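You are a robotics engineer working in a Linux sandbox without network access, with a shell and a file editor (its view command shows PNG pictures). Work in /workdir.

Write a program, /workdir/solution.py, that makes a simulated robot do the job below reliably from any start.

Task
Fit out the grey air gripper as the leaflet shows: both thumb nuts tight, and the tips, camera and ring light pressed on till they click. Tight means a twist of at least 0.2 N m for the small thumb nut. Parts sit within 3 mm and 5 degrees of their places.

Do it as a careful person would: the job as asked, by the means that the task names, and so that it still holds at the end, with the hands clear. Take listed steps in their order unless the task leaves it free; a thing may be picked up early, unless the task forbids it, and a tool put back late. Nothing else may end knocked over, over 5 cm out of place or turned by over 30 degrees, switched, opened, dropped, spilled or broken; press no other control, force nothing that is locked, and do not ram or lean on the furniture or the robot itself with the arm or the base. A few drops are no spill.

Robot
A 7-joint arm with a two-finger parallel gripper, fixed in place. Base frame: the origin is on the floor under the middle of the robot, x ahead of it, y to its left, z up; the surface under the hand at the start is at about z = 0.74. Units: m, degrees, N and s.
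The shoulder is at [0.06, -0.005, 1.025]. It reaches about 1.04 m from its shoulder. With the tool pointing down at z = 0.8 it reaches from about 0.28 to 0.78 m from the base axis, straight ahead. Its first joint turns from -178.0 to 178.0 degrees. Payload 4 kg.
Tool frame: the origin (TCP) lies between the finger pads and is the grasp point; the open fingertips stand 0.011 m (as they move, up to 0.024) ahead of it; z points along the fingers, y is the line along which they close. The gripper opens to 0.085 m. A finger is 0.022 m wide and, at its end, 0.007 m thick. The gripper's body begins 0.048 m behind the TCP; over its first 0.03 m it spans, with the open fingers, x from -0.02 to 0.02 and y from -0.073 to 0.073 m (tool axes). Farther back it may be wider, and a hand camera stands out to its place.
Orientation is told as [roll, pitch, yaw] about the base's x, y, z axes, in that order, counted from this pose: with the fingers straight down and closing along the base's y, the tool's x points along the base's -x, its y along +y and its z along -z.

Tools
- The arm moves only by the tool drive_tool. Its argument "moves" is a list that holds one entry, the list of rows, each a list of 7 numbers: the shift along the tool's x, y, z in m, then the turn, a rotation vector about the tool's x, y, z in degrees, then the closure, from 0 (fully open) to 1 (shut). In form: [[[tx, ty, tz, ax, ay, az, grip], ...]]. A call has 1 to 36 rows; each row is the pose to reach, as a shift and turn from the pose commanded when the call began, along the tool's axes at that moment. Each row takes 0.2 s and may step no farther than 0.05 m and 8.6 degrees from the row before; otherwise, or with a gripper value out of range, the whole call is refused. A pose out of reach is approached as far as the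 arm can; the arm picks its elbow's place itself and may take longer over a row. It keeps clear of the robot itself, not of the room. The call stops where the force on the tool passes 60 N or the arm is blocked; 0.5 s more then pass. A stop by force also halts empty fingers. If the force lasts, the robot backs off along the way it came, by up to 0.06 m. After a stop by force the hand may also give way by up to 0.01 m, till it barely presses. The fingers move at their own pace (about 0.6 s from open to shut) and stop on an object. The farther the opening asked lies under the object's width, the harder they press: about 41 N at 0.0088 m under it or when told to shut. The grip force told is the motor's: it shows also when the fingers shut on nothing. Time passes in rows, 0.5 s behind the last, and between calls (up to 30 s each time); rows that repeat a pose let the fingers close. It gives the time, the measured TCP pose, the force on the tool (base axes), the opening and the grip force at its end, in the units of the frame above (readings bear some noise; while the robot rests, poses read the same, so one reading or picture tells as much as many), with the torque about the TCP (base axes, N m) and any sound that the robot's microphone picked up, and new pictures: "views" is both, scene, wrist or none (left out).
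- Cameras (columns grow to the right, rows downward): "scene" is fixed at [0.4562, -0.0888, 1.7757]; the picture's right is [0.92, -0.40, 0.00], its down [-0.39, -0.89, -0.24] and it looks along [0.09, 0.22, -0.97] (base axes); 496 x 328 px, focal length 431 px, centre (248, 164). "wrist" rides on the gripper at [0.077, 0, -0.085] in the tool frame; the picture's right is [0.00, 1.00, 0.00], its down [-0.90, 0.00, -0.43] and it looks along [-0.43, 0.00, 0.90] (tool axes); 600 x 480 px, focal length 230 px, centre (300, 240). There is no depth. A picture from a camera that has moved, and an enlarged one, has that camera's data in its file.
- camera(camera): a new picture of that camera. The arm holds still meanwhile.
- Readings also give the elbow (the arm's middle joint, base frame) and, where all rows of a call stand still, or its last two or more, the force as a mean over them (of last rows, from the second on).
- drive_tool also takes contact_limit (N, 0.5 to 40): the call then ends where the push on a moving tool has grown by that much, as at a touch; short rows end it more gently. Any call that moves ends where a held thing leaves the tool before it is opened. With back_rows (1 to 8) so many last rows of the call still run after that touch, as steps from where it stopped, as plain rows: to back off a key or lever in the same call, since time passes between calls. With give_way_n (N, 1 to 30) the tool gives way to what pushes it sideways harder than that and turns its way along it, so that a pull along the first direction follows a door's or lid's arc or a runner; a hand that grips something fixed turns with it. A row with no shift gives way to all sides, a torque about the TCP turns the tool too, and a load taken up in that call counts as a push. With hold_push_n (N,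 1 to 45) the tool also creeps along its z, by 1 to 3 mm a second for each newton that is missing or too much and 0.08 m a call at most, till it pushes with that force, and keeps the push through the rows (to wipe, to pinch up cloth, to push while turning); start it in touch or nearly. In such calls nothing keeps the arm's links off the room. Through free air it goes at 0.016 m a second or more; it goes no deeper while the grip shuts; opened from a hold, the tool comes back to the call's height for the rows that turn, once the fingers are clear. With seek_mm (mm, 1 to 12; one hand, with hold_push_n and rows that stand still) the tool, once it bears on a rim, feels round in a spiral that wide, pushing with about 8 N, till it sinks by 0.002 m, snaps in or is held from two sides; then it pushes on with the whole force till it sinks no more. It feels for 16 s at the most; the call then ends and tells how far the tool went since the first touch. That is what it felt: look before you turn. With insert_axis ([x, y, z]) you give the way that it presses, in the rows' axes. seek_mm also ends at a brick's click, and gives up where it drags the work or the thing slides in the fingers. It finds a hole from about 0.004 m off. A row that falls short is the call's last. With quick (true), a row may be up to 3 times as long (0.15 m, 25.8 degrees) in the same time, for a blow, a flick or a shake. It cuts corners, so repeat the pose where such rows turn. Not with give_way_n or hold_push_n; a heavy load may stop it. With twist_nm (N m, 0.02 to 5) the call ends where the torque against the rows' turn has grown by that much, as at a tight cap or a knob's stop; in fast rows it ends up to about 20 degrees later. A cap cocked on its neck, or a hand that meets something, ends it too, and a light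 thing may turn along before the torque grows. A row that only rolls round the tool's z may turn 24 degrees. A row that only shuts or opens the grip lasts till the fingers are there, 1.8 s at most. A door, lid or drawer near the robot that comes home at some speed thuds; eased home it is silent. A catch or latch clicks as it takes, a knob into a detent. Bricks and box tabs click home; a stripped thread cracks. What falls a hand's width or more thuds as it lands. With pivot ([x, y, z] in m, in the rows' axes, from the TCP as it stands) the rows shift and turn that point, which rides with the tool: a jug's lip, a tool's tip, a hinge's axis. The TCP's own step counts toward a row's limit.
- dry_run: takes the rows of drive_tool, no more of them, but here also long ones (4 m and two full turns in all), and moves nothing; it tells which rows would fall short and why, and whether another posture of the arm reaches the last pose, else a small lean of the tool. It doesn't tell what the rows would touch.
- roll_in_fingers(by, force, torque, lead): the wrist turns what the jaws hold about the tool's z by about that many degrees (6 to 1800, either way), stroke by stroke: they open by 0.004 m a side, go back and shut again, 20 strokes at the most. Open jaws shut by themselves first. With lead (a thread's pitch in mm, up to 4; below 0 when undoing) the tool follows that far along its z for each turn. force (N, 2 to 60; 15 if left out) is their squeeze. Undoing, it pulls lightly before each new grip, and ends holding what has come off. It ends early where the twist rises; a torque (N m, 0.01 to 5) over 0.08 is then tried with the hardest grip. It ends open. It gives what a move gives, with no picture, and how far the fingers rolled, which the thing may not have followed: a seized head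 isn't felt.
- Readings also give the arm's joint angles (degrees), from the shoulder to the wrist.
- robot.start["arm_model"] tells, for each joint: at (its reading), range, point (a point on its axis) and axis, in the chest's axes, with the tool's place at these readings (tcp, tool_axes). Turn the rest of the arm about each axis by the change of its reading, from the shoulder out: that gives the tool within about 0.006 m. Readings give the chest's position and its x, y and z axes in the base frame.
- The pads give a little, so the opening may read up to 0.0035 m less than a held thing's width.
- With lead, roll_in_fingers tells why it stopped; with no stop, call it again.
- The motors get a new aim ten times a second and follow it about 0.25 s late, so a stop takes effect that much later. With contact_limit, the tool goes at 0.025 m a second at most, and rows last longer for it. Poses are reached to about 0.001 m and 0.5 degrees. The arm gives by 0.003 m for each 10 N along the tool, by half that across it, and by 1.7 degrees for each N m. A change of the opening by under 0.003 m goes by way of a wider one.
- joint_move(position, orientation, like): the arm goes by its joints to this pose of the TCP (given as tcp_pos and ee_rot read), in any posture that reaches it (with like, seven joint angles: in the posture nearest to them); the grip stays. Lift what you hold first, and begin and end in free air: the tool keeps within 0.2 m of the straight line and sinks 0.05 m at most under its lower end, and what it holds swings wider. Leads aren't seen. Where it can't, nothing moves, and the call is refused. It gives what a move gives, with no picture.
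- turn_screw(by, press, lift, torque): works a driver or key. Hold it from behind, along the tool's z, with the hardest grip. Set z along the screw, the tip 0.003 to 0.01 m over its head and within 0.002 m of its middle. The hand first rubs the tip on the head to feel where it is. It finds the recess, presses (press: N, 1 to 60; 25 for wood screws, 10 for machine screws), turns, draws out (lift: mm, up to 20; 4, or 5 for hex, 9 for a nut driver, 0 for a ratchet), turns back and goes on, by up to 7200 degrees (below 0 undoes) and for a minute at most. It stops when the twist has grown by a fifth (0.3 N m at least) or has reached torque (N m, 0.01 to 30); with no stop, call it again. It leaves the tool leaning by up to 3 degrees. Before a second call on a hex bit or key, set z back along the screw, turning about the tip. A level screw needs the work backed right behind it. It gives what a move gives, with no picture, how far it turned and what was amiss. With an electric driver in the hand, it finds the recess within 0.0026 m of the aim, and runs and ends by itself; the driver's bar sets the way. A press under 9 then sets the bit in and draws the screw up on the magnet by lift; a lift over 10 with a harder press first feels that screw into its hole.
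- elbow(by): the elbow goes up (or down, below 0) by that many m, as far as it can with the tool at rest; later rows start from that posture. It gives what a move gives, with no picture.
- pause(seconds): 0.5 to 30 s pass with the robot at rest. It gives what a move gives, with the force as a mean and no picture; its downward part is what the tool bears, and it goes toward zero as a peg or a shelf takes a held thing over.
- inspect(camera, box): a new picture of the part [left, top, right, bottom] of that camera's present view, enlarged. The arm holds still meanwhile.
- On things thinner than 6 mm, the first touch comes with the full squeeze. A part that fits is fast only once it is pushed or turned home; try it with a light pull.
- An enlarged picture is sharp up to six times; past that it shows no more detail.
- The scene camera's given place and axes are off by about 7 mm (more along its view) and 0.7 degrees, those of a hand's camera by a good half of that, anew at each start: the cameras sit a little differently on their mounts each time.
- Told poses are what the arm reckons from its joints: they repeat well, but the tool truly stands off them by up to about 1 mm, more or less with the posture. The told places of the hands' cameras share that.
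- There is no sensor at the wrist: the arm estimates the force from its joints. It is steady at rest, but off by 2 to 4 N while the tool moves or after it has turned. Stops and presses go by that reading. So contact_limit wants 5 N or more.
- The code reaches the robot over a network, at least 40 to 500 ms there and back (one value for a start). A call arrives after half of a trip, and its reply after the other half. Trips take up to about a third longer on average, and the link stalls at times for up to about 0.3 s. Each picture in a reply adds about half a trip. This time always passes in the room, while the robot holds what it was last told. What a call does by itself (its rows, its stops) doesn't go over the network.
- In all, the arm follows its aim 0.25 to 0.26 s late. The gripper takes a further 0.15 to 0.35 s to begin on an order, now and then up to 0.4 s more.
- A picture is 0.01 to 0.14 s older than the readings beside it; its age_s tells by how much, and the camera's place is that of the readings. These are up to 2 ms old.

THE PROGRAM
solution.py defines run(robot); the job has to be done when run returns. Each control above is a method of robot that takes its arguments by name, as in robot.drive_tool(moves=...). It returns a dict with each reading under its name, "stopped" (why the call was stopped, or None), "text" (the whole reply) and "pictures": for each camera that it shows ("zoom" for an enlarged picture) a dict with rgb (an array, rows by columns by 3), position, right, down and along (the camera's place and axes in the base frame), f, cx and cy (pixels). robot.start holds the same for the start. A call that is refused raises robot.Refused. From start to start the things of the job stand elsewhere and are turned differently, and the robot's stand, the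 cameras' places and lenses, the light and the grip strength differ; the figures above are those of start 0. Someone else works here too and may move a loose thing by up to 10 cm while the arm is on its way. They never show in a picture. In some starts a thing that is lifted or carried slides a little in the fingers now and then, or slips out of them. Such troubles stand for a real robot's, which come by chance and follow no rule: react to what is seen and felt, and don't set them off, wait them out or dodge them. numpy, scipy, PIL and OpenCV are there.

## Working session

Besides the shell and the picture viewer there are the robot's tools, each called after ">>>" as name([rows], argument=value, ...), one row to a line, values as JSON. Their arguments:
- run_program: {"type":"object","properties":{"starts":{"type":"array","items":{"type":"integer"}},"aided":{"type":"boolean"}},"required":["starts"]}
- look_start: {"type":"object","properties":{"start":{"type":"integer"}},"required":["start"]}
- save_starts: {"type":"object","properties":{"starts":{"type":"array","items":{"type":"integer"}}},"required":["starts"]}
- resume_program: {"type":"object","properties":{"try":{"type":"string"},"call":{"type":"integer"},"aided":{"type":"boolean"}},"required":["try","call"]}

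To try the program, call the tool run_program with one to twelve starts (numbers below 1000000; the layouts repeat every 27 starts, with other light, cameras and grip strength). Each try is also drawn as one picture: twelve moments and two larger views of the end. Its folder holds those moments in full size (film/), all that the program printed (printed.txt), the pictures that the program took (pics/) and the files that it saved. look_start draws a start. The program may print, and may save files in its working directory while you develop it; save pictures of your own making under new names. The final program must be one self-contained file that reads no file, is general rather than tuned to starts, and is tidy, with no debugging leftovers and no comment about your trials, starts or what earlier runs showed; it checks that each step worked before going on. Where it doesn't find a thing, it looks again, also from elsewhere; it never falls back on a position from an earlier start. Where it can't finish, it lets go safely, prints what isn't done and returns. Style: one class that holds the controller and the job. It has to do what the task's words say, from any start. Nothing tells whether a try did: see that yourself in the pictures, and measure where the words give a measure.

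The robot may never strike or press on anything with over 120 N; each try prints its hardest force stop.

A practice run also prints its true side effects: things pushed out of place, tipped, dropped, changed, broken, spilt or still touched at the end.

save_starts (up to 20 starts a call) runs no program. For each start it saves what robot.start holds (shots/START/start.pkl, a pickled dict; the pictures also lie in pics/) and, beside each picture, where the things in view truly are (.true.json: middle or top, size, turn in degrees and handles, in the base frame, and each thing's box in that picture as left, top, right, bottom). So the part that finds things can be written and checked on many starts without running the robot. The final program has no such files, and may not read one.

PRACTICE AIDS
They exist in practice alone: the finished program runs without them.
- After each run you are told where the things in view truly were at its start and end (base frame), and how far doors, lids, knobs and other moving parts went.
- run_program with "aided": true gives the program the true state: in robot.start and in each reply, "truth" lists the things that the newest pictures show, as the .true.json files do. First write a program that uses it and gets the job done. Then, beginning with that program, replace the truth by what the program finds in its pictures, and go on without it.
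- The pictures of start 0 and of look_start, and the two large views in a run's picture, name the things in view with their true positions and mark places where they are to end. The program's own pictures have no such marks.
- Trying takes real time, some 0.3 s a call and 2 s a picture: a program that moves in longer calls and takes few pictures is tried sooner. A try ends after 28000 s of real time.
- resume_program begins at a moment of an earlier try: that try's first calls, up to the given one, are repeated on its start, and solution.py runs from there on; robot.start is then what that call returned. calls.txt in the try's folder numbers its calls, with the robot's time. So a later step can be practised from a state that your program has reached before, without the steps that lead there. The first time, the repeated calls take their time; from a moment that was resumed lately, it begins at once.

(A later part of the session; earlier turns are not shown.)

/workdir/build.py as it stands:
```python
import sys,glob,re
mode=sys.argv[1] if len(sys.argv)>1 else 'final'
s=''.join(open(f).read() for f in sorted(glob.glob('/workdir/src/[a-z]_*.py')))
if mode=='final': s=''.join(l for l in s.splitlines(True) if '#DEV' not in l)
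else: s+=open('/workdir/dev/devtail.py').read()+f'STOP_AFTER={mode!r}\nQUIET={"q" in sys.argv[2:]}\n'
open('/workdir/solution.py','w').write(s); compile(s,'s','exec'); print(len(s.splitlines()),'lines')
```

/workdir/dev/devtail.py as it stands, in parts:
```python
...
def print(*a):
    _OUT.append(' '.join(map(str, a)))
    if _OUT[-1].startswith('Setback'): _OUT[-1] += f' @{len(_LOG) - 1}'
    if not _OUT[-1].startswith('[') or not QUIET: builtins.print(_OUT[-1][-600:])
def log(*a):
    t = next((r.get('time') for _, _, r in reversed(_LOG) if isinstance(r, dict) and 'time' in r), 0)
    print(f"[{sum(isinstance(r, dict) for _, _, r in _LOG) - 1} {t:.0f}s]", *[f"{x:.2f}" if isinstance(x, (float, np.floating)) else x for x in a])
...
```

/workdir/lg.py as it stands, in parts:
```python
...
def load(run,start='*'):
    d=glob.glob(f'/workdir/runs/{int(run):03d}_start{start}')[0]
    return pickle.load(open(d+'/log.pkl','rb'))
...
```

```bash
cd /workdir && python build.py full q && cd dev && export OMP_NUM_THREADS=1 OPENBLAS_NUM_THREADS=1 && (nohup python t_lying.py 0 > /tmp/lying0.txt 2>&1 &) ; sleep 1; cat t_plan.py
```

```text
1592 lines
from lib import *
LL=pickle.load(open('layouts.pkl','rb'))
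K=dict(finger=FINGER,nut=NUT,tip=TIP,camera=CAMERA,light=RING)
def bodyof(i):
    B=LL[i][0]
    if i==17: return level(458,-459,740,-135)
    if i==4: return level(600,100,740,-90)
    return level(*(np.round(B[:2,3]/50)*50),740,-90)
if __name__=='__main__':
  for i in map(int,sys.argv[1:]):
    B=bodyof(i); parts=[Record(kind=K[n],pose=Q) for n,Q in LL[i][1]]
    fixed=[(BODY_BULK,B),(LEAFLET_BULK,B@level(0,280,0))]
    seats={'finger':[level(48,0,95),level(-48,0,95,180)],'thumb nut':[level(66,0,103+6),level(-66,0,103+6)],'rubber tip':[level(22,0,150),level(-22,0,150)],'camera':[level(0,-62,55)],'ring light':[level(0,-62,95)]}
    now=B@level(0,0,250,-90)@POINTING_DOWN
    for kind in KINDS:
        for p in sorted([p for p in parts if p.kind is kind],key=lambda p:apart(p.pose,B)):
            parts=[q for q in parts if q is not p]
            obs=fixed+[(q.kind.bulk,q.pose) for q in parts]
            places=[Record(pose=B@s@sp,k=k) for k,s in enumerate(seats[kind.name]) for sp in kind.spins]
            t=time.time(); pl=plan_transfer(p,places,obs,now); t=time.time()-t
            k=0
            if pl:
                pl.width=pl.hold.width;pl.hold=pl.hold.pose;q=plan_placing(kind,pl.width,pl.hold,pl.places,obs,pl.tool); k=getattr(q.place,'k',0)
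                print(i,kind.name,(inverse(B)@p.pose)[:2,3].round(),f'{t:.1f}s cost {pl.cost:.1f} w{pl.width} lean {angle_between(pl.tool[:3,2],-UP):.0f} roll {roll_of(pl.tool):.0f} room {pl.room:.1f} tip',apply(pl.hold,[0,0,tip_ahead(pl.width)]).round(1),pl.way_in.round(),pl.way_out.round(),'' if pl.places is places else 'REGRASP',f'side {np.degrees(pl.tool[2,1]):.0f} place {q.cost:.1f} roll {roll_of(q.tool):.0f}',flush=True)
            else: print(i,kind.name,(inverse(B)@p.pose)[:2,3].round(),f'{t:.1f}s NONE',flush=True)
            fixed.append((kind.bulk,B@seats[kind.name].pop(k)))
```

>>> run_program(starts=[2,9,10,0,8,18], aided=true)

```text
start 2: the program ran to its end; ended at 856 s after 480 calls; force stops 0; side effects: none; picture: runs/024_start2/film.png
truly, at the start (base frame, m): gripper finger middle [0.69, 0.369, 0.773], turned -33.0 degrees; gripper finger middle [0.595, -0.076, 0.773], turned -153.0 degrees; small thumb nut middle [0.729, -0.033, 0.747], turned 59.0 degrees; rubber tip middle [0.529, 0.235, 0.753], turned 132.0 degrees; small thumb nut middle [0.501, 0.122, 0.747], turned 85.0 degrees; rubber tip middle [0.546, 0.076, 0.753], turned -88.0 degrees; small camera middle [0.394, 0.166, 0.767], turned -142.0 degrees; ring light middle [0.585, -0.154, 0.746], turned -174.0 degrees
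truly, at the end (base frame, m): gripper finger middle [0.65, 0.002, 0.868], turned -90.0 degrees; gripper finger middle [0.65, 0.099, 0.868], turned 90.0 degrees; small thumb nut middle [0.65, -0.016, 0.85], turned 26.0 degrees; rubber tip middle [0.529, 0.235, 0.753], turned 132.0 degrees; small thumb nut middle [0.501, 0.122, 0.747], turned 85.0 degrees; rubber tip middle [0.546, 0.076, 0.753], turned -88.0 degrees; small camera middle [0.394, 0.166, 0.767], turned -142.0 degrees; ring light middle [0.585, -0.154, 0.746], turned -174.0 degrees; leaflet middle [0.885, 0.086, 0.873], turned -96.0 degrees
Setback: the finger left the fingers @26
Setback: the arm fell short of a pose @152
Setback: the arm fell short of a pose @195
Setback: the arm fell short of a pose @234
Setback: the arm fell short of a pose @277
Setback: the arm fell short of a pose @343
Setback: the arm fell short of a pose @382
Setback: the arm fell short of a pose @423
Setback: the arm fell short of a pose @466
lf.set_fingers(0)
    ~~~~~~~~~~~~~~~~^^^
  File "solution.py", line 1034, in set_fingers
    self.drive([self.aim], [opening], touching=True)
    ~~~~~~~~~~^^^^^^^^^^^^^^^^^^^^^^^^^^^^^^^^^^^^^^
  File "solution.py", line 1009, in drive
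    self.read(self.robot.drive_tool(moves=[moves], **options))
              ~~~~~~~~~~~~~~~~~~~~~^^^^^^^^^^^^^^^^^^^^^^^^^^
  File "solution.py", line 1574, in f
    if len(_LOG) > MAX_CALLS or _time.process_time() > 900: raise Exception('dev limit')
                                                            ^^^^^^^^^^^^^^^^^^^^^^^^^^^^
Exception: dev limit

start 9: the program ran to its end; ended at 596 s after 219 calls; force stops 0; side effects: none; picture: runs/024_start9/film.png
truly, at the start (base frame, m): gripper finger middle [0.612, 0.321, 0.773], turned 11.0 degrees; gripper finger middle [0.597, -0.223, 0.773], turned -61.0 degrees; small thumb nut middle [0.515, 0.036, 0.747], turned 45.0 degrees; rubber tip middle [0.63, 0.276, 0.753], turned 40.0 degrees; small thumb nut middle [0.513, 0.154, 0.747], turned -27.0 degrees; rubber tip middle [0.539, -0.011, 0.753], turned -171.0 degrees; small camera middle [0.58, 0.125, 0.767], turned -168.0 degrees; ring light middle [0.476, -0.292, 0.746], turned -16.0 degrees
truly, at the end (base frame, m): gripper finger middle [0.65, 0.098, 0.868], turned 90.0 degrees; gripper finger middle [0.65, 0.002, 0.868], turned -91.0 degrees; small thumb nut middle [0.65, -0.016, 0.85], turned 4.0 degrees; rubber tip middle [0.65, 0.072, 0.903], turned 40.0 degrees; small thumb nut middle [0.65, 0.116, 0.85], turned -55.0 degrees; rubber tip middle [0.65, 0.028, 0.903], turned -173.0 degrees; small camera middle [0.588, 0.05, 0.823], turned -180.0 degrees; ring light middle [0.588, 0.05, 0.842], turned -19.0 degrees; leaflet middle [0.875, 0.083, 0.873], turned -74.0 degrees
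The air gripper is fitted out.

start 10: the program ran to its end; ended at 917 s after 480 calls; force stops 0; side effects: ag nut0 is still touched; picture: runs/024_start10/film.png
truly, at the start (base frame, m): gripper finger middle [0.593, 0.041, 0.773], turned -11.0 degrees; gripper finger middle [0.674, -0.024, 0.773], turned 105.0 degrees; small thumb nut middle [0.75, 0.294, 0.747], turned -66.0 degrees; rubber tip middle [0.655, 0.224, 0.753], turned -74.0 degrees; small thumb nut middle [0.629, 0.148, 0.747], turned 31.0 degrees; rubber tip middle [0.776, -0.209, 0.753], turned -103.0 degrees; small camera middle [0.535, 0.187, 0.767], turned -62.0 degrees; ring light middle [0.469, -0.09, 0.746], turned -46.0 degrees
truly, at the end (base frame, m): gripper finger middle [0.7, 0.053, 0.868], turned -90.0 degrees; gripper finger middle [0.7, 0.149, 0.868], turned 90.0 degrees; small thumb nut middle [0.7, 0.034, 0.85], turned -88.0 degrees; rubber tip middle [0.655, 0.224, 0.753], turned -74.0 degrees; small thumb nut middle [0.7, 0.166, 0.85], turned 9.0 degrees; rubber tip middle [0.776, -0.209, 0.753], turned -103.0 degrees; small camera middle [0.535, 0.187, 0.767], turned -62.0 degrees; ring light middle [0.469, -0.09, 0.746], turned -46.0 degrees; leaflet middle [0.967, -0.024, 0.873], turned -106.0 degrees
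Setback: the arm fell short of a pose @173
Setback: the arm fell short of a pose @238
Setback: the arm fell short of a pose @425
e "solution.py", line 1352, in bear
    self.drive(line(self.aim, pose(way * step) @ self.aim, 1.6), touching=True)
    ~~~~~~~~~~^^^^^^^^^^^^^^^^^^^^^^^^^^^^^^^^^^^^^^^^^^^^^^^^^^^^^^^^^^^^^^^^^
  File "solution.py", line 1009, in drive
    self.read(self.robot.drive_tool(moves=[moves], **options))
              ~~~~~~~~~~~~~~~~~~~~~^^^^^^^^^^^^^^^^^^^^^^^^^^
  File "solution.py", line 1574, in f
    if len(_LOG) > MAX_CALLS or _time.process_time() > 900: raise Exception('dev limit')
                                                            ^^^^^^^^^^^^^^^^^^^^^^^^^^^^
Exception: dev limit

start 0: the program ran to its end; ended at 566 s after 242 calls; force stops 0; side effects: none; picture: runs/024_start0/film.png
truly, at the start (base frame, m): gripper finger middle [0.683, 0.259, 0.773], turned -82.0 degrees; gripper finger middle [0.566, 0.021, 0.773], turned 177.0 degrees; small thumb nut middle [0.564, 0.263, 0.747], turned -162.0 degrees; rubber tip middle [0.714, -0.039, 0.753], turned -61.0 degrees; small thumb nut middle [0.54, 0.188, 0.747], turned -49.0 degrees; rubber tip middle [0.619, -0.194, 0.753], turned 126.0 degrees; small camera middle [0.447, 0.341, 0.767], turned 51.0 degrees; ring light middle [0.679, -0.21, 0.746], turned 17.0 degrees
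truly, at the end (base frame, m): gripper finger middle [0.65, 0.002, 0.868], turned -90.0 degrees; gripper finger middle [0.65, 0.099, 0.868], turned 90.0 degrees; small thumb nut middle [0.65, -0.016, 0.85], turned -155.0 degrees; rubber tip middle [0.65, 0.028, 0.903], turned -17.0 degrees; small thumb nut middle [0.65, 0.116, 0.85], turned -75.0 degrees; rubber tip middle [0.65, 0.073, 0.903], turned 140.0 degrees; small camera middle [0.588, 0.05, 0.823], turned 90.0 degrees; ring light middle [0.588, 0.05, 0.842], turned 17.0 degrees; leaflet middle [0.936, 0.077, 0.873], turned -76.0 degrees
The air gripper is fitted out.

start 8: the program ran to its end; ended at 650 s after 303 calls; force stops 0; side effects: none; picture: runs/024_start8/film.png
truly, at the start (base frame, m): gripper finger middle [0.534, 0.185, 0.773], turned -44.0 degrees; gripper finger middle [0.765, 0.216, 0.773], turned -54.0 degrees; small thumb nut middle [0.663, 0.108, 0.747], turned 56.0 degrees; rubber tip middle [0.457, 0.28, 0.753], turned 42.0 degrees; small thumb nut middle [0.639, 0.273, 0.747], turned -155.0 degrees; rubber tip middle [0.667, -0.005, 0.753], turned 81.0 degrees; small camera middle [0.543, 0.294, 0.767], turned 172.0 degrees; ring light middle [0.567, 0.102, 0.746], turned -134.0 degrees
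truly, at the end (base frame, m): gripper finger middle [0.7, 0.153, 0.868], turned -90.0 degrees; gripper finger middle [0.7, 0.248, 0.868], turned 90.0 degrees; small thumb nut middle [0.7, 0.134, 0.85], turned 48.0 degrees; rubber tip middle [0.7, 0.222, 0.903], turned 58.0 degrees; small thumb nut middle [0.7, 0.266, 0.85], turned -140.0 degrees; rubber tip middle [0.7, 0.179, 0.903], turned 85.0 degrees; small camera middle [0.638, 0.2, 0.823], turned 90.0 degrees; ring light middle [0.638, 0.2, 0.846], turned -135.0 degrees; leaflet middle [0.98, 0.061, 0.873], turned -102.0 degrees
Setback: the fingers missed the thumb nut @80
Setback: a part is off its place @246
Setback: a part is off its place @261
Setback: the hand can't get at the finger @264
Setback: the hand can't get at the finger @267
Setback: the hand can't get at the finger @270
Setback: the hand can't get at the finger @273
Setback: the hand can't get at the finger @276
Setback: the hand can't get at the finger @279
Setback: the hand can't get at the finger @282
Setback: the hand can't get at the finger @285
Setback: the hand can't get at the finger @288
Setback: the hand can't get at the finger @291
Setback: the hand can't get at the finger @294
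Setback: the hand can't get at the finger @297
Setback: the hand can't get at the finger @300
Not done: finger, ring light

start 18: the program ran to its end; ended at 726 s after 325 calls; force stops 0; side effects: none; picture: runs/024_start18/film.png
truly, at the start (base frame, m): gripper finger middle [0.535, -0.009, 0.773], turned 124.0 degrees; gripper finger middle [0.459, -0.303, 0.773], turned -59.0 degrees; small thumb nut middle [0.653, 0.114, 0.747], turned 73.0 degrees; rubber tip middle [0.607, 0.007, 0.753], turned -81.0 degrees; small thumb nut middle [0.638, -0.327, 0.747], turned -39.0 degrees; rubber tip middle [0.613, -0.383, 0.753], turned 86.0 degrees; small camera middle [0.721, 0.127, 0.767], turned 18.0 degrees; ring light middle [0.417, -0.172, 0.746], turned -167.0 degrees
truly, at the end (base frame, m): gripper finger middle [0.6, -0.052, 0.868], turned 90.0 degrees; gripper finger middle [0.6, -0.148, 0.868], turned -90.0 degrees; small thumb nut middle [0.6, -0.034, 0.85], turned 48.0 degrees; rubber tip middle [0.6, -0.078, 0.903], turned -83.0 degrees; small thumb nut middle [0.6, -0.166, 0.85], turned -46.0 degrees; rubber tip middle [0.601, -0.122, 0.903], turned 85.0 degrees; small camera middle [0.538, -0.1, 0.822], turned 0.0 degrees; ring light middle [0.538, -0.1, 0.842], turned -166.0 degrees; leaflet middle [0.899, -0.192, 0.873], turned -84.0 degrees
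The air gripper is fitted out.
```

```bash
cd /workdir; cat /tmp/lying0.txt; grep -v "^\[.*   part\|  [a-z ]* \[" runs/024_start2/out.txt | head -5; awk -F'[][ ]' '$2>=20 && $2<=60' runs/024_start2/out.txt | cut -c1-200
```

```text
finger [ 0.    1.   -0.03] [  68. -156.]: [1s c10 h3.8 w12 47>45 z1]
finger [ 0.    1.   -0.03] [-242.   35.]: [7s c3 h2.1 w12 0>4 z-0] [5s c3 h2.1 w12 0>2 z-0] [5s c3 h2.1 w12 0>2 z-0] [8s c3 h2.1 w12 0>2 z-0] [6s c3 h2.1 w12 0>2 z-0]
finger [ 0.    1.   -0.03] [218.  36.]: [6s c3 h2.1 w12 0>2 z-0] [8s c3 h2.1 w12 0>3 z-0] [22s c3 h2.1 w12 0>3 z-0] [19s c3 h2.1 w12 0>3 z-0] [9s c3 h2.1 w12 0>3 z-0]
finger [ 0.   -1.   -0.03] [ 179. -238.]: [0s c10 h3.8 w12 47>45 z1]
finger [ 0.   -1.   -0.03] [-162.   52.]: [1s c4 h2.1 w12 2>2 z-0] [1s c3 h2.1 w12 2>2 z-0] [1s c3 h2.1 w12 2>2 z-0] [1s c3 h2.1 w12 2>2 z-0] [1s c3 h2.1 w12 2>2 z-0]
finger [ 0.   -1.   -0.03] [-100. -102.]: [1s c10 h3.8 w12 47>45 z1]
finger [1. 0. 0.] [-188.  -15.]: [1s c2 h0.6 w16 0>0 z0] [8s c1 h0.6 w16 1>3 z0] [9s c1 h0.6 w16 1>3 z0] [8s c1 h0.6 w16 1>3 z0] [9s c1 h0.6 w16 1>3 z0]
finger [1. 0. 0.] [  58. -116.]: [1s c1 h0.6 w16 0>0 z0] [1s c1 h0.6 w16 0>0 z0] [1s c1 h0.6 w16 0>0 z0] [1s c1 h0.6 w16 0>0 z0] [1s c1 h0.6 w16 0>0 z0]
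finger [1. 0. 0.] [240. -10.]: [2s c11 h4.3 w16 30>60 z1]
thumb nut [-1.  0.  0.] [  94. -114.]: [1s c1 h0.0 w26 0>0 z0] [0s c1 h0.0 w26 0>0 z0] [0s c1 h0.0 w26 0>0 z0] [0s c1 h0.0 w26 0>0 z0] [0s c1 h0.0 w26 0>0 z0]
thumb nut [-1.  0.  0.] [111. -66.]: [1s c3 h0.0 w26 30>30 z0] [1s c9 h0.8 w26 30>60 z1]
thumb nut [-1.  0.  0.] [-71. -50.]: [2s c7 h1.0 w26 45>45 z1]
thumb nut [-0.  0. -1.] [  47. -132.]: [2s c9 h1.8 w26 60>30 z0] [1s c8 h0.2 w26 45>45 z1]
thumb nut [-0.  0. -1.] [ 195. -170.]: [1s c9 h1.8 w26 60>30 z0] [1s c7 h0.2 w26 45>45 z1]
thumb nut [-0.  0. -1.] [-208.   41.]: [1s c8 h1.8 w26 60>30 z0] [0s c1 h0.0 w26 0>0 z0] [1s c8 h0.8 w26 30>60 z1]
rubber tip [-1.  0.  0.] [-130.   57.]: [0s c2 h0.0 w15 0>0 z0] [0s c11 h3.2 w15 30>60 z1]
rubber tip [-1.  0.  0.] [ -82. -197.]: [3s c0 h0.0 w15 1>2 z0] [0s c0 h0.0 w15 0>0 z0] [0s c0 h0.0 w15 0>0 z0] [0s c0 h0.0 w15 0>0 z0] [0s c0 h0.0 w15 0>0 z0]
rubber tip [-1.  0.  0.] [ 148. -169.]: [3s c1 h0.0 w15 1>8 z0] [0s c0 h0.0 w15 0>0 z0] [0s c0 h0.0 w15 0>0 z0] [0s c0 h0.0 w15 0>0 z0] [0s c0 h0.0 w15 0>0 z0]
camera [-1.  0.  0.] [ -48. -181.]: [1s c7 h0.0 w29 45>45 z1]
camera [-1.  0.  0.] [  40. -145.]: [1s c7 h0.0 w29 45>45 z1]
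camera [-1.  0.  0.] [-150.   80.]: [1s c5 h0.0 w29 45>45 z1]
ring light [-1.  0.  0.] [-197.  -30.]: [1s c2 h0.0 w44 0>0 z0] [1s c9 h1.9 w44 30>60 z1]
ring light [-1.  0.  0.] [-30.  84.]: [1s c0 h0.0 w44 0>0 z0] [1s c10 h1.5 w44 45>45 z1]
ring light [-1.  0.  0.] [224. -89.]: [1s c8 h1.5 w44 45>45 z1]
ring light [-0.  0. -1.] [ 216. -210.]: [2s c8 h1.7 w44 45>45 z0] [1s c8 h1.5 w44 45>45 z1]
ring light [-0.  0. -1.] [214.  89.]: [1s c7 h1.7 w44 45>45 z0] [1s c8 h1.9 w44 30>60 z1]
ring light [-0.  0. -1.] [182.  93.]: [2s c7 h1.7 w44 45>45 z0] [1s c8 h1.9 w44 30>60 z1]
[3 4s] body [649.84  46.93] -90.07 0.71
[3 4s] leaflet [892.17  81.73] -98.68 0.65
[17 21s] calib [649.87  50.43] -89.78 [ 1.59 -2.54  7.5 ] [-0.09  0.48 -0.02] [0.75 0.77 0.75 0.74]
[17 21s] leaflet [886.55  84.4 ] -95.76 0.67
[17 21s] pick finger [595.66 -75.68 740.  ] cost 2.73 w 16 lean 15.00 roll 35.05 room 5.31 [0. 0. 3.] [0. 0. 3.] direct
[22 40s]   part [595.22 -76.12 740.  ] [  -0.     -0.   -152.98] 0.99 (0.85, 0.92)
[25 46s]   grip 15.90 [0.39 1.08 0.47] [1.1, 0.2, 1.4]
[26 49s]    ! ['stopped in row 8: the held thing left the tool; the commanded pose is now the measured one']
[29 54s] pick finger [688.61 369.19 740.  ] cost 1.68 w 16 lean 7.00 roll -63.04 room 6.00 [0. 0. 3.] [0. 0. 3.] direct
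[33 60s]   part [690.11 369.24 740.  ] [  0.     0.   -32.77] 0.98 (0.86, 0.97)
[37 68s]   grip 15.90 [1.02 0.31 1.12] [0.8, -0.3, -0.1]
[41 74s]   held [ 0.41 -1.18  0.37] [-0.11  0.15 -0.38] 0.75
[41 74s]   seat [ 0.1  -0.07 -0.26] 0.22 0.77
[43 80s]   lower [0.3  0.08 0.68] [-1.2, -1.0, -0.3] True False
[47 84s]   seated [ 0.35 -0.63  0.  ] 0.17 0.97
[50 87s] pick finger [595.89 -74.81 740.  ] cost 2.64 w 16 lean 15.00 roll 35.96 room 5.25 [0. 0. 3.] [0. 0. 3.] direct
[55 96s]   part [595.64 -75.35 740.  ] [  -0.     -0.   -152.32] 0.99 (0.9, 0.88)
[58 102s]   grip 15.90 [ 0.58  0.01 -0.23] [0.4, 0.1, -1.0]
```

```bash
cd /workdir && awk -F'[][ ]' '$2>=100 && $2<=200' runs/024_start2/out.txt | cut -c1-220
```

```text
[102 262s]   roll False ['fingers rolled: 50.0']
[107 268s]   bear [ 4.   0.8 -0.1] [-0.2 -1.2  0.3] 0.00 False
[108 269s]   bear [4.6 0.9 0. ] [-7.8 -1.9  3.1] 0.00 False
[109 270s]   bear [5.1 0.9 0.1] [-15.5  -2.5   4.9] 0.00 False
[110 271s]   bear [5.8 0.9 0. ] [-23.3  -2.9   6.8] 0.00 False
[111 272s]   bear [6.2 0.9 0. ] [-27.5  -3.5   7.9] 0.00 False
[112 273s]   bear [ 6.2  1.  -0.1] [-28.   -5.1   8.4] 0.00 False
[113 274s]   bear [ 6.2  1.  -0.1] [-27.9  -4.    8.2] 0.00 False
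[114 275s]   bear [6.4 1.  0. ] [-27.9  -4.    7.8] 0.00 False
[115 276s]   bear [6.5 1.1 0. ] [-28.2  -4.2   8. ] 0.00 False
[116 277s]   bear [6.5 1.1 0. ] [-28.3  -5.6   7.8] 0.00 False
[117 278s]   bear [6.7 1.1 0. ] [-28.4  -5.9   7.4] 0.00 False
[118 278s]   bear [7.3 1.2 0. ] [-28.2  -5.7   7.1] 0.00 False
[119 279s]   bear [7.4 1.2 0. ] [-28.6  -5.9   7. ] 0.00 False
[120 280s]   bear [7.5 1.2 0. ] [-28.6  -6.3   7.8] 0.00 False
[121 281s]   bear [-0.1  0.1 -0.1] [-28.3 -10.8   7.3] 0.00 False
[122 282s]   bear [-0.1  0.3 -0.1] [-28.1 -14.4   7.3] 0.00 False
[123 284s]   bear [-0.1  0.6  0. ] [-28.1 -18.9   7.5] 0.00 False
[124 285s]   bear [-0.2  0.8  0. ] [-27.5 -21.9   7.4] 0.00 False
[125 286s]   bear [-0.2  0.9  0. ] [-27.4 -22.7   7.5] 0.00 False
[126 286s]   bear [-0.2  1.1  0.1] [-27.3 -25.2   7.3] 0.00 False
[127 287s]   bear [-0.2  1.2  0.1] [-27.3 -26.    7.2] 0.00 False
[128 288s]   bear [-0.3  1.5  0. ] [-26.9 -28.    6.8] 0.00 False
[132 294s]   bear [ 3.7 -0.5  0.2] [ 0.9 -0.5  0.7] 0.00 False
[133 295s]   bear [ 5.  -0.7  0.3] [-7.5  0.8  2.5] 0.00 False
[134 296s]   bear [ 5.5 -0.8  0.4] [-13.7   1.2   4.1] 0.00 False
[135 297s]   bear [ 6.1 -0.8  0.4] [-21.5   2.1   6.6] 0.00 False
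[136 298s]   bear [ 6.6 -0.9  0.4] [-27.7   2.4   7.9] 0.00 False
[137 299s]   bear [ 6.3 -0.9  0.5] [-27.3   3.    8.1] 0.00 False
[138 300s]   bear [ 6.5 -0.9  0.5] [-27.6   2.5   8.3] 0.00 False
[139 301s]   bear [ 6.6 -0.9  0.5] [-27.6   3.4   7.8] 0.00 False
[140 302s]   bear [ 6.7 -0.9  0.5] [-27.6   3.3   8.1] 0.00 False
[141 303s]   bear [ 6.8 -0.9  0.5] [-27.6   3.    7.6] 0.00 False
[142 304s]   bear [ 6.8 -0.8  0.5] [-27.7   2.9   7.2] 0.00 False
[143 305s]   bear [ 7.3 -1.   0.3] [-27.4   3.5   6. ] 0.00 False
[144 306s]   bear [ 7.4 -1.   0.4] [-27.7   3.6   6.1] 0.00 False
[145 308s]   bear [ 7.6 -1.   0.4] [-27.7   4.    6.1] 0.00 False
[146 309s]   bear [ 0.   0.1 -0.1] [-27.4  -0.5   6.3] 0.00 False
[147 310s]   bear [-0.1  0.3 -0.1] [-27.   -5.8   6.3] 0.00 False
[148 311s]   bear [ 0.   0.5 -0.1] [-26.8 -10.6   6.2] 0.00 False
[149 313s]    ! ['stopped in row 3: the arm was blocked (hand on something outside); the commanded pose is now the measured one']
[149 313s]   bear [-0.8  1.3  0. ] [-3.4 -0.7  2.3] 0.00 False
[150 314s]   bear [-0.8  1.5  0. ] [-4.7 -5.1  1.7] 0.00 False
[151 315s]   bear [0.1 7.4 0. ] [-3.5 -3.3  2.5] 0.00 False
[159 327s]   seat [ 0.02  0.16 -0.27] 0.52 0.66
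[160 327s]   seated [ 0.14 -0.36 -2.13] 0.00 0.98
[160 327s]   nut left -1.13 False
[162 343s]   strokes [650.1 -15.6 872.4] [-0.3, -0.1, 0.0] 26.10 12.00
[165 353s]   roll False ['stops so far: 1', 'fingers rolled: 50.0']
[170 360s]   bear [4.7 0.3 0.7] [-1.3 -0.2  0.6] 0.00 False
[171 361s]   bear [5.7 0.3 0.7] [-9.3 -0.6  2.1] 0.00 False
[172 362s]   bear [6.2 0.4 0.8] [-16.9  -1.1   4.4] 0.00 False
[173 363s]   bear [6.5 0.4 0.8] [-25.6  -1.7   6.5] 0.00 False
[174 364s]   bear [6.8 0.5 0.8] [-29.2  -1.8   7.4] 0.00 False
[175 365s]   bear [6.9 0.5 0.8] [-29.4  -2.    8.1] 0.00 False
[176 366s]   bear [7.  0.5 0.8] [-29.8  -1.3   8.2] 0.00 False
[177 366s]   bear [7.1 0.7 0.9] [-29.6  -1.    7.9] 0.00 False
[178 367s]   bear [7.2 0.7 0.9] [-29.8  -0.2   7.8] 0.00 False
[179 368s]   bear [7.3 0.8 1. ] [-30.   -0.4   7.7] 0.00 False
[180 369s]   bear [7.4 0.8 1. ] [-30.6  -0.2   7.8] 0.00 False
[181 370s]   bear [7.5 0.8 1. ] [-30.3   0.2   7.6] 0.00 False
[182 370s]   bear [7.6 0.6 1. ] [-30.1   0.3   7.1] 0.00 False
[183 371s]   bear [7.8 0.6 1. ] [-29.7   0.5   7.2] 0.00 False
[184 372s]   bear [0.  0.1 0. ] [-27.6  -4.6   7. ] 0.00 False
[185 373s]   bear [0.  0.3 0. ] [-26.   -9.    6.6] 0.00 False
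[186 375s]   bear [-0.1  0.5  0.1] [-24.1 -14.    5.9] 0.00 False
[187 376s]   bear [-0.3  0.9 -0.1] [-22.8 -18.4   5.3] 0.00 False
[188 377s]   bear [-0.3  1.1 -0.1] [-21.9 -21.6   5. ] 0.00 False
[189 378s]   bear [-0.4  1.3 -0.1] [-21.7 -22.6   4.8] 0.00 False
[190 379s]   bear [-0.5  2.4 -0.1] [-22.  -23.5   5. ] 0.00 False
[191 379s]   bear [-0.8  3.3 -0.2] [-22.2 -25.    5.2] 0.00 False
[192 381s]    ! ['stopped in row 1: the arm was blocked (hand on something outside); the commanded pose is now the measured one']
[192 381s]   bear [-1.5  3.3  0.4] [-4.7 -1.8  2.3] 0.00 False
[193 382s]   bear [-1.8  3.8  0.3] [-2.5 -5.9  2.6] 0.00 False
[194 383s]   bear [-2.4  8.6  0.1] [-2.7 -4.5  2.6] 0.00 False
```

```bash
cd /workdir && grep -v "bear" runs/024_start10/out.txt | awk -F'[][ ]' '$2>=80' | cut -c1-200 | head -60; python - <<'E'
import pickle
L=pickle.load(open('runs/024_start2/log.pkl','rb'))
s=set()
for n,k,r in L:
    if isinstance(r,dict) and r.get('stopped'): s.add((r['stopped'], tuple(l for l in r['text'].splitlines() if l.startswith('stopped'))))
for x in s: print(x)
E
```

```text
[80 172s]   strokes [700.8 166.5 877.4] [0.3, -0.2, -0.6] 25.30 8.00
[81 186s]   strokes [700.2 166.4 876. ] [-2.7, -1.5, -0.4] 25.30 8.20
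[82 201s]   strokes [700.  165.8 875.2] [-2.9, -1.3, 0.6] 25.30 8.80
[83 215s]   strokes [700.1 165.9 874.2] [-3.1, -0.3, -0.5] 25.60 9.30
[84 230s]   strokes [699.9 166.2 873.7] [-2.2, -0.5, 0.3] 25.60 9.70
[85 244s]   strokes [701.3 166.8 873.2] [-0.2, -0.8, -0.5] 25.30 8.50
[88 255s]   roll False ['fingers rolled: 50.0']
[136 309s]   thumb [np.float64(0.21738993929735703), np.float64(0.22311627229201736)]
[140 315s]   seat [ 0.4   0.23 -0.04] 0.11 0.57
[141 315s]   seated [ 0.2  -0.2  -1.15] 0.00 0.97
[141 315s]   nut left -0.15 False
[143 332s]   strokes [701.3 166.7 873.3] [0.7, -1.7, -0.3] 25.60 9.40
[146 343s]   roll False ['fingers rolled: 50.0']
[170 370s]    ! ['stopped in row 2: the arm was blocked (hand on something outside); the commanded pose is now the measured one']
Setback: the arm fell short of a pose @173
[180 385s]   seat [0.37 0.12 0.03] 0.17 0.55
[181 385s]   seated [ 0.14 -0.23 -1.45] 0.00 0.98
[181 385s]   nut left -0.45 False
[183 402s]   strokes [700.3 166.3 873.5] [2.0, 0.0, 0.0] 25.60 10.30
[186 413s]   roll False ['stops so far: 1', 'fingers rolled: 50.0']
[235 468s]    ! ['stopped in row 1: the arm was blocked (hand on something outside); the commanded pose is now the measured one']
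Setback: the arm fell short of a pose @238
[245 483s]   seat [ 0.43  0.11 -0.  ] -0.01 0.58
[246 483s]   seated [ 0.13 -0.09 -1.01] 0.00 0.98
[246 483s]   nut left -0.01 False
[248 500s]   strokes [700.3 166.4 872.8] [1.3, -2.1, -0.1] 25.60 9.70
[251 511s]   roll False ['stops so far: 2', 'fingers rolled: 50.0']
[297 563s]   thumb [np.float64(0.22222650372655847), np.float64(0.22563019426493033)]
[301 569s]   seat [0.51 0.28 0.01] -0.03 0.58
[302 569s]   seated [ 0.09 -0.04 -1.05] 0.00 0.98
[302 569s]   nut left -0.05 True
[302 569s] pick thumb nut [748.25 293.71 740.  ] cost 1.14 w 26 lean 15.00 roll 7.63 room 6.00 [0. 0. 3.] [0. 0. 3.] direct
[306 573s]   part [750.62 293.79 740.  ] [0.   0.   1.51] 0.97 (0.85, 0.94)
[310 581s]   grip 25.60 [0.2  0.67 0.11] [0.0, -0.4, -1.4]
[314 588s]   held [ 0.53 -0.63  0.1 ] [0.88 0.39 0.22] 0.99
[314 588s]   seat [-0.21  0.01 -0.05] -0.13 0.93
[316 592s]   lower [ 0.14 -0.   -0.04] [-1.1, 0.2, 0.9] True False
[320 596s]   seated [ 0.09  0.01 -0.38] 0.00 0.96
[324 600s]   seat [-0.1   0.14 -0.11] -0.47 0.87
[325 600s]   seated [-0.08  0.04 -0.02] 0.00 0.97
[325 600s]   nut left 5.85 False
[327 617s]   strokes [700.3  34.4 878.3] [0.8, 0.3, 0.8] 25.60 10.30
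[328 631s]   strokes [700.5  34.3 877. ] [1.1, -0.5, 1.4] 25.60 10.10
[329 644s]   strokes [701.4  35.1 876.2] [2.7, 1.5, 1.0] 25.30 7.20
[330 658s]   strokes [700.2  34.2 875.1] [-0.9, -2.1, 0.8] 25.30 7.60
[331 672s]   strokes [700.4  34.5 874.1] [1.0, 1.0, 1.4] 25.60 9.70
[332 687s]   strokes [700.8  34.6 873.3] [1.2, -0.5, 1.4] 25.90 9.00
[333 701s]   strokes [700.7  34.5 873.5] [2.4, 0.4, 0.6] 25.60 8.40
[336 711s]   roll False ['stops so far: 2', 'fingers rolled: 50.0']
[387 769s]   thumb [np.float64(0.19945944257135556), np.float64(0.23984084401976266)]
[391 774s]   seat [-0.05 -0.01 -0.12] -0.31 0.85
[392 774s]   seated [-0.07  0.06 -1.11] 0.00 0.97
[392 774s]   nut left -0.11 False
[394 791s]   strokes [701.3  35.  873.1] [-2.0, 2.7, 1.2] 25.90 9.40
[397 801s]   roll False ['stops so far: 2', 'fingers rolled: 50.0']
[422 830s]    ! ['stopped in row 1: the arm was blocked (hand on something outside); the commanded pose is now the measured one']
Setback: the arm fell short of a pose @425
[432 844s]   seat [ 0.11  0.07 -0.16] -0.43 0.83
[433 844s]   seated [-0.08  0.08 -1.2 ] 0.00 0.95
[433 844s]   nut left -0.20 False
('stopped in row 8: the held thing left the tool; the commanded pose is now the measured one', ('stopped in row 8: the held thing left the tool; the commanded pose is now the measured one',))
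('stopped in row 3: the arm was blocked (hand on something outside); the commanded pose is now the measured one', ('stopped in row 3: the arm was blocked (hand on something outside); the commanded pose is now the measured one',))
("stopped in row 17: the force on the tool changed by as much as was asked; the commanded pose now lies on the row's line, as far along as the tool got", ("stopped in row 17: the force on the tool changed by as much as was asked; the commanded pose now lies on the row's line, as far along as the tool got",))
("stopped in row 9: the force on the tool changed by as much as was asked; the commanded pose now lies on the row's line, as far along as the tool got", ("stopped in row 9: the force on the tool changed by as much as was asked; the commanded pose now lies on the row's line, as far along as the tool got",))
("stopped in row 15: the force on the tool changed by as much as was asked; the commanded pose now lies on the row's line, as far along as the tool got", ("stopped in row 15: the force on the tool changed by as much as was asked; the commanded pose now lies on the row's line, as far along as the tool got",))
('stopped in row 1: the arm was blocked (hand on something outside); the commanded pose is now the measured one', ('stopped in row 1: the arm was blocked (hand on something outside); the commanded pose is now the measured one',))
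('stopped in row 2: the arm was blocked (hand on something outside); the commanded pose is now the measured one', ('stopped in row 2: the arm was blocked (hand on something outside); the commanded pose is now the measured one',))
```

```bash
cd /workdir && awk -F'[][ ]' '($2>=66 && $2<=100) || ($2>=205 && $2<=268)' runs/024_start8/out.txt | cut -c1-220; grep final runs/024_start{0,9,18}/out.txt | cut -c1-150
```

```text
[66 117s]   lower [ 0.36 -0.15  0.19] [0.2, 1.4, 0.3] True False
[70 121s]   seated [-0.06 -0.33  0.  ] 0.40 0.98
[70 121s] pick thumb nut [638.59 274.63 740.  ] cost 1.70 w 26 lean 15.00 roll 112.43 room 6.00 [0. 0. 3.] [0. 0. 3.] direct
[74 126s]   part [638.36 272.87 740.  ] [ 0.    0.   -1.01] 1.00 (0.86, 0.99)
[78 134s]   grip 0.00 [0.32 0.25 0.11] [0.9, -0.8, 0.4]
[83 143s] pick thumb nut [662.73 108.37 740.  ] cost 2.69 w 26 lean 15.00 roll -142.60 room 6.00 [0. 0. 3.] [-10.   0.   3.] direct
[89 157s]   part [663.92 108.35 740.  ] [0.   0.   2.74] 1.00 (0.79, 0.99)
[92 164s]   grip 25.50 [ 0.14 -0.44  0.01] [-0.6, 1.1, 0.6]
[96 170s]   held [-0.08 -0.85 -0.02] [ 0.7   0.09 -0.07] 0.97
[96 170s]   seat [ 0.76  0.38 -0.2 ] 0.23 0.79
[98 174s]   lower [ 0.27  0.03 -0.25] [1.9, 0.3, 0.8] True False
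[206 539s]   seated [0.18 0.26 0.  ] 0.00 0.81
[206 539s] pick camera [542.64 292.6  740.  ] cost 2.73 w 29 lean 15.00 roll 53.71 room 6.00 [0. 0. 3.] [0. 0. 3.] direct
[210 545s]   part [542.49 293.27 740.  ] [ 0.    0.   -7.71] 0.94 (0.89, 0.82)
[214 552s]   grip 29.20 [-0.57 -0.61  1.03] [-0.2, 0.3, -0.2]
[218 559s]   held [ 0.14 -0.46  0.14] [-0.06 -0.2  -0.38] 0.92
[218 559s]   seat [ 1.1  -0.76 -0.14] -0.22 0.88
[220 563s]   lower [ 0.45 -0.03  1.27] [0.4, 0.0, -0.3] True True
[224 567s]   seated [ 0.   -0.01  0.  ] -0.06 0.99
[224 567s] pick ring light [567.47 101.95 740.  ] cost 0.58 w 44 lean 0.00 roll -9.30 room 6.00 [0. 0. 3.] [0. 0. 3.] direct
[228 570s]   part [567.12 101.24 740.  ] [0.   0.   1.39] 0.97 (0.93, 0.78)
[232 578s]   grip 42.50 [-0.92  0.16  0.06] [0.1, 0.2, 0.3]
[235 583s]   held [0.21 0.17 0.12] [-0.06 -0.55  0.07] 0.97
[235 583s]   seat [-0.71  0.51  0.01] 0.16 0.89
[237 587s]    ! ['heard: pop']
[237 587s]   lower [ 0.35 -0.01  5.22] [0.4, -0.2, -0.8] True False
[238 588s]   bear [ 0.7  0.4 -0.1] [ 0.5 -3.   4. ] 42.50 True
[239 589s]    ! ['heard: pop']
[242 592s]   seated [-1.94  0.2   0.  ] 0.00 0.99
[246 597s] final finger [-0.4   0.42  0.01] 0.34 0.53
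[246 597s] final finger [0.67 0.08 0.68] 0.27 0.51
[246 597s] final thumb nut [-0.14 -0.02 -0.69] 0.00 0.81
[246 597s] final thumb nut [ 0.54  0.11 -0.31] 0.00 0.66
[246 597s] final rubber tip [0.41 0.57 0.37] 0.00 0.61
[246 597s] final rubber tip [ 0.7  -0.01  0.34] 0.00 0.57
[246 597s] final camera [-0.2   0.29  1.04] 1.99 0.73
[246 597s] final ring light [0.06 0.29 4.94] 0.00 0.67
[252 603s]   seated [-0.1  -0.97  0.  ] 0.00 0.98
[255 608s]   lower [0.05 0.11 5.81] [-0.1, 1.3, 0.9] True True
[257 610s]   seated [ 0.29 -0.21  0.  ] 0.00 0.99
[261 615s] final finger [-0.59  0.35 -0.21] 0.05 0.66
[261 615s] final finger [ 0.56 -0.17  0.29] 0.14 0.44
[261 615s] final thumb nut [-0.21  0.1  -0.65] 0.00 0.78
[261 615s] final thumb nut [ 0.51 -0.15 -0.71] 0.00 0.64
[261 615s] final rubber tip [ 0.22  0.52 -0.13] 0.00 0.68
[261 615s] final rubber tip [ 0.49 -0.29 -0.31] 0.00 0.48
[261 615s] final camera [0.38 0.06 0.8 ] 1.87 0.85
[261 615s] final ring light [0.45 0.03 4.45] 0.00 0.81
runs/024_start0/out.txt:[242 566s] final finger [ 0.15 -0.02  0.02] 0.23 0.95
runs/024_start0/out.txt:[242 566s] final finger [ 0.46  0.34 -0.24] 0.31 0.95
runs/024_start0/out.txt:[242 566s] final thumb nut [0.08 0.15 0.12] 0.00 0.90
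runs/024_start0/out.txt:[242 566s] final thumb nut [ 0.16  0.13 -0.43] 0.00 0.94
runs/024_start0/out.txt:[242 566s] final rubber tip [ 0.37 -0.04 -0.28] 0.00 0.87
runs/024_start0/out.txt:[242 566s] final rubber tip [ 0.41  0.39 -0.47] 0.00 0.88
runs/024_start0/out.txt:[242 566s] final camera [0.22 0.11 0.94] 0.09 0.88
runs/024_start0/out.txt:[242 566s] final ring light [0.24 0.11 0.54] 0.00 0.97
runs/024_start9/out.txt:[219 596s] final finger [ 0.57 -0.64  0.88] 0.64 0.55
runs/024_start9/out.txt:[219 596s] final finger [-1.18 -0.3   0.34] 0.25 0.65
runs/024_start9/out.txt:[219 596s] final thumb nut [ 0.97 -0.66  0.97] 0.00 0.67
runs/024_start9/out.txt:[219 596s] final thumb nut [-0.32 -0.24 -1.17] 0.00 0.61
runs/024_start9/out.txt:[219 596s] final rubber tip [-0.26 -0.67 -0.33] 0.00 0.56
runs/024_start9/out.txt:[219 596s] final rubber tip [-0.41 -0.43  0.34] 0.00 0.47
runs/024_start9/out.txt:[219 596s] final camera [-0.27  0.77  2.57] 2.08 0.77
runs/024_start9/out.txt:[219 596s] final ring light [-0.59 -0.07  0.86] 0.00 0.66
runs/024_start18/out.txt:[325 725s] final finger [ 0.44 -0.49  0.83] 0.32 0.63
runs/024_start18/out.txt:[325 725s] final finger [ 0.2  -0.53 -0.  ] 0.55 0.73
runs/024_start18/out.txt:[325 725s] final thumb nut [ 0.54 -0.34 -0.49] 0.00 0.76
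runs/024_start18/out.txt:[325 725s] final thumb nut [-0.13 -0.16  0.23] 0.00 0.88
runs/024_start18/out.txt:[325 725s] final rubber tip [ 0.62 -0.16 -0.18] 0.00 0.80
runs/024_start18/out.txt:[325 725s] final rubber tip [ 0.53 -0.55  0.41] 0.00 0.66
runs/024_start18/out.txt:[325 725s] final camera [-0.39 -0.05  0.68] 0.87 0.93
runs/024_start18/out.txt:[325 725s] final ring light [-0.34 -0.04  0.46] 0.00 0.96
```

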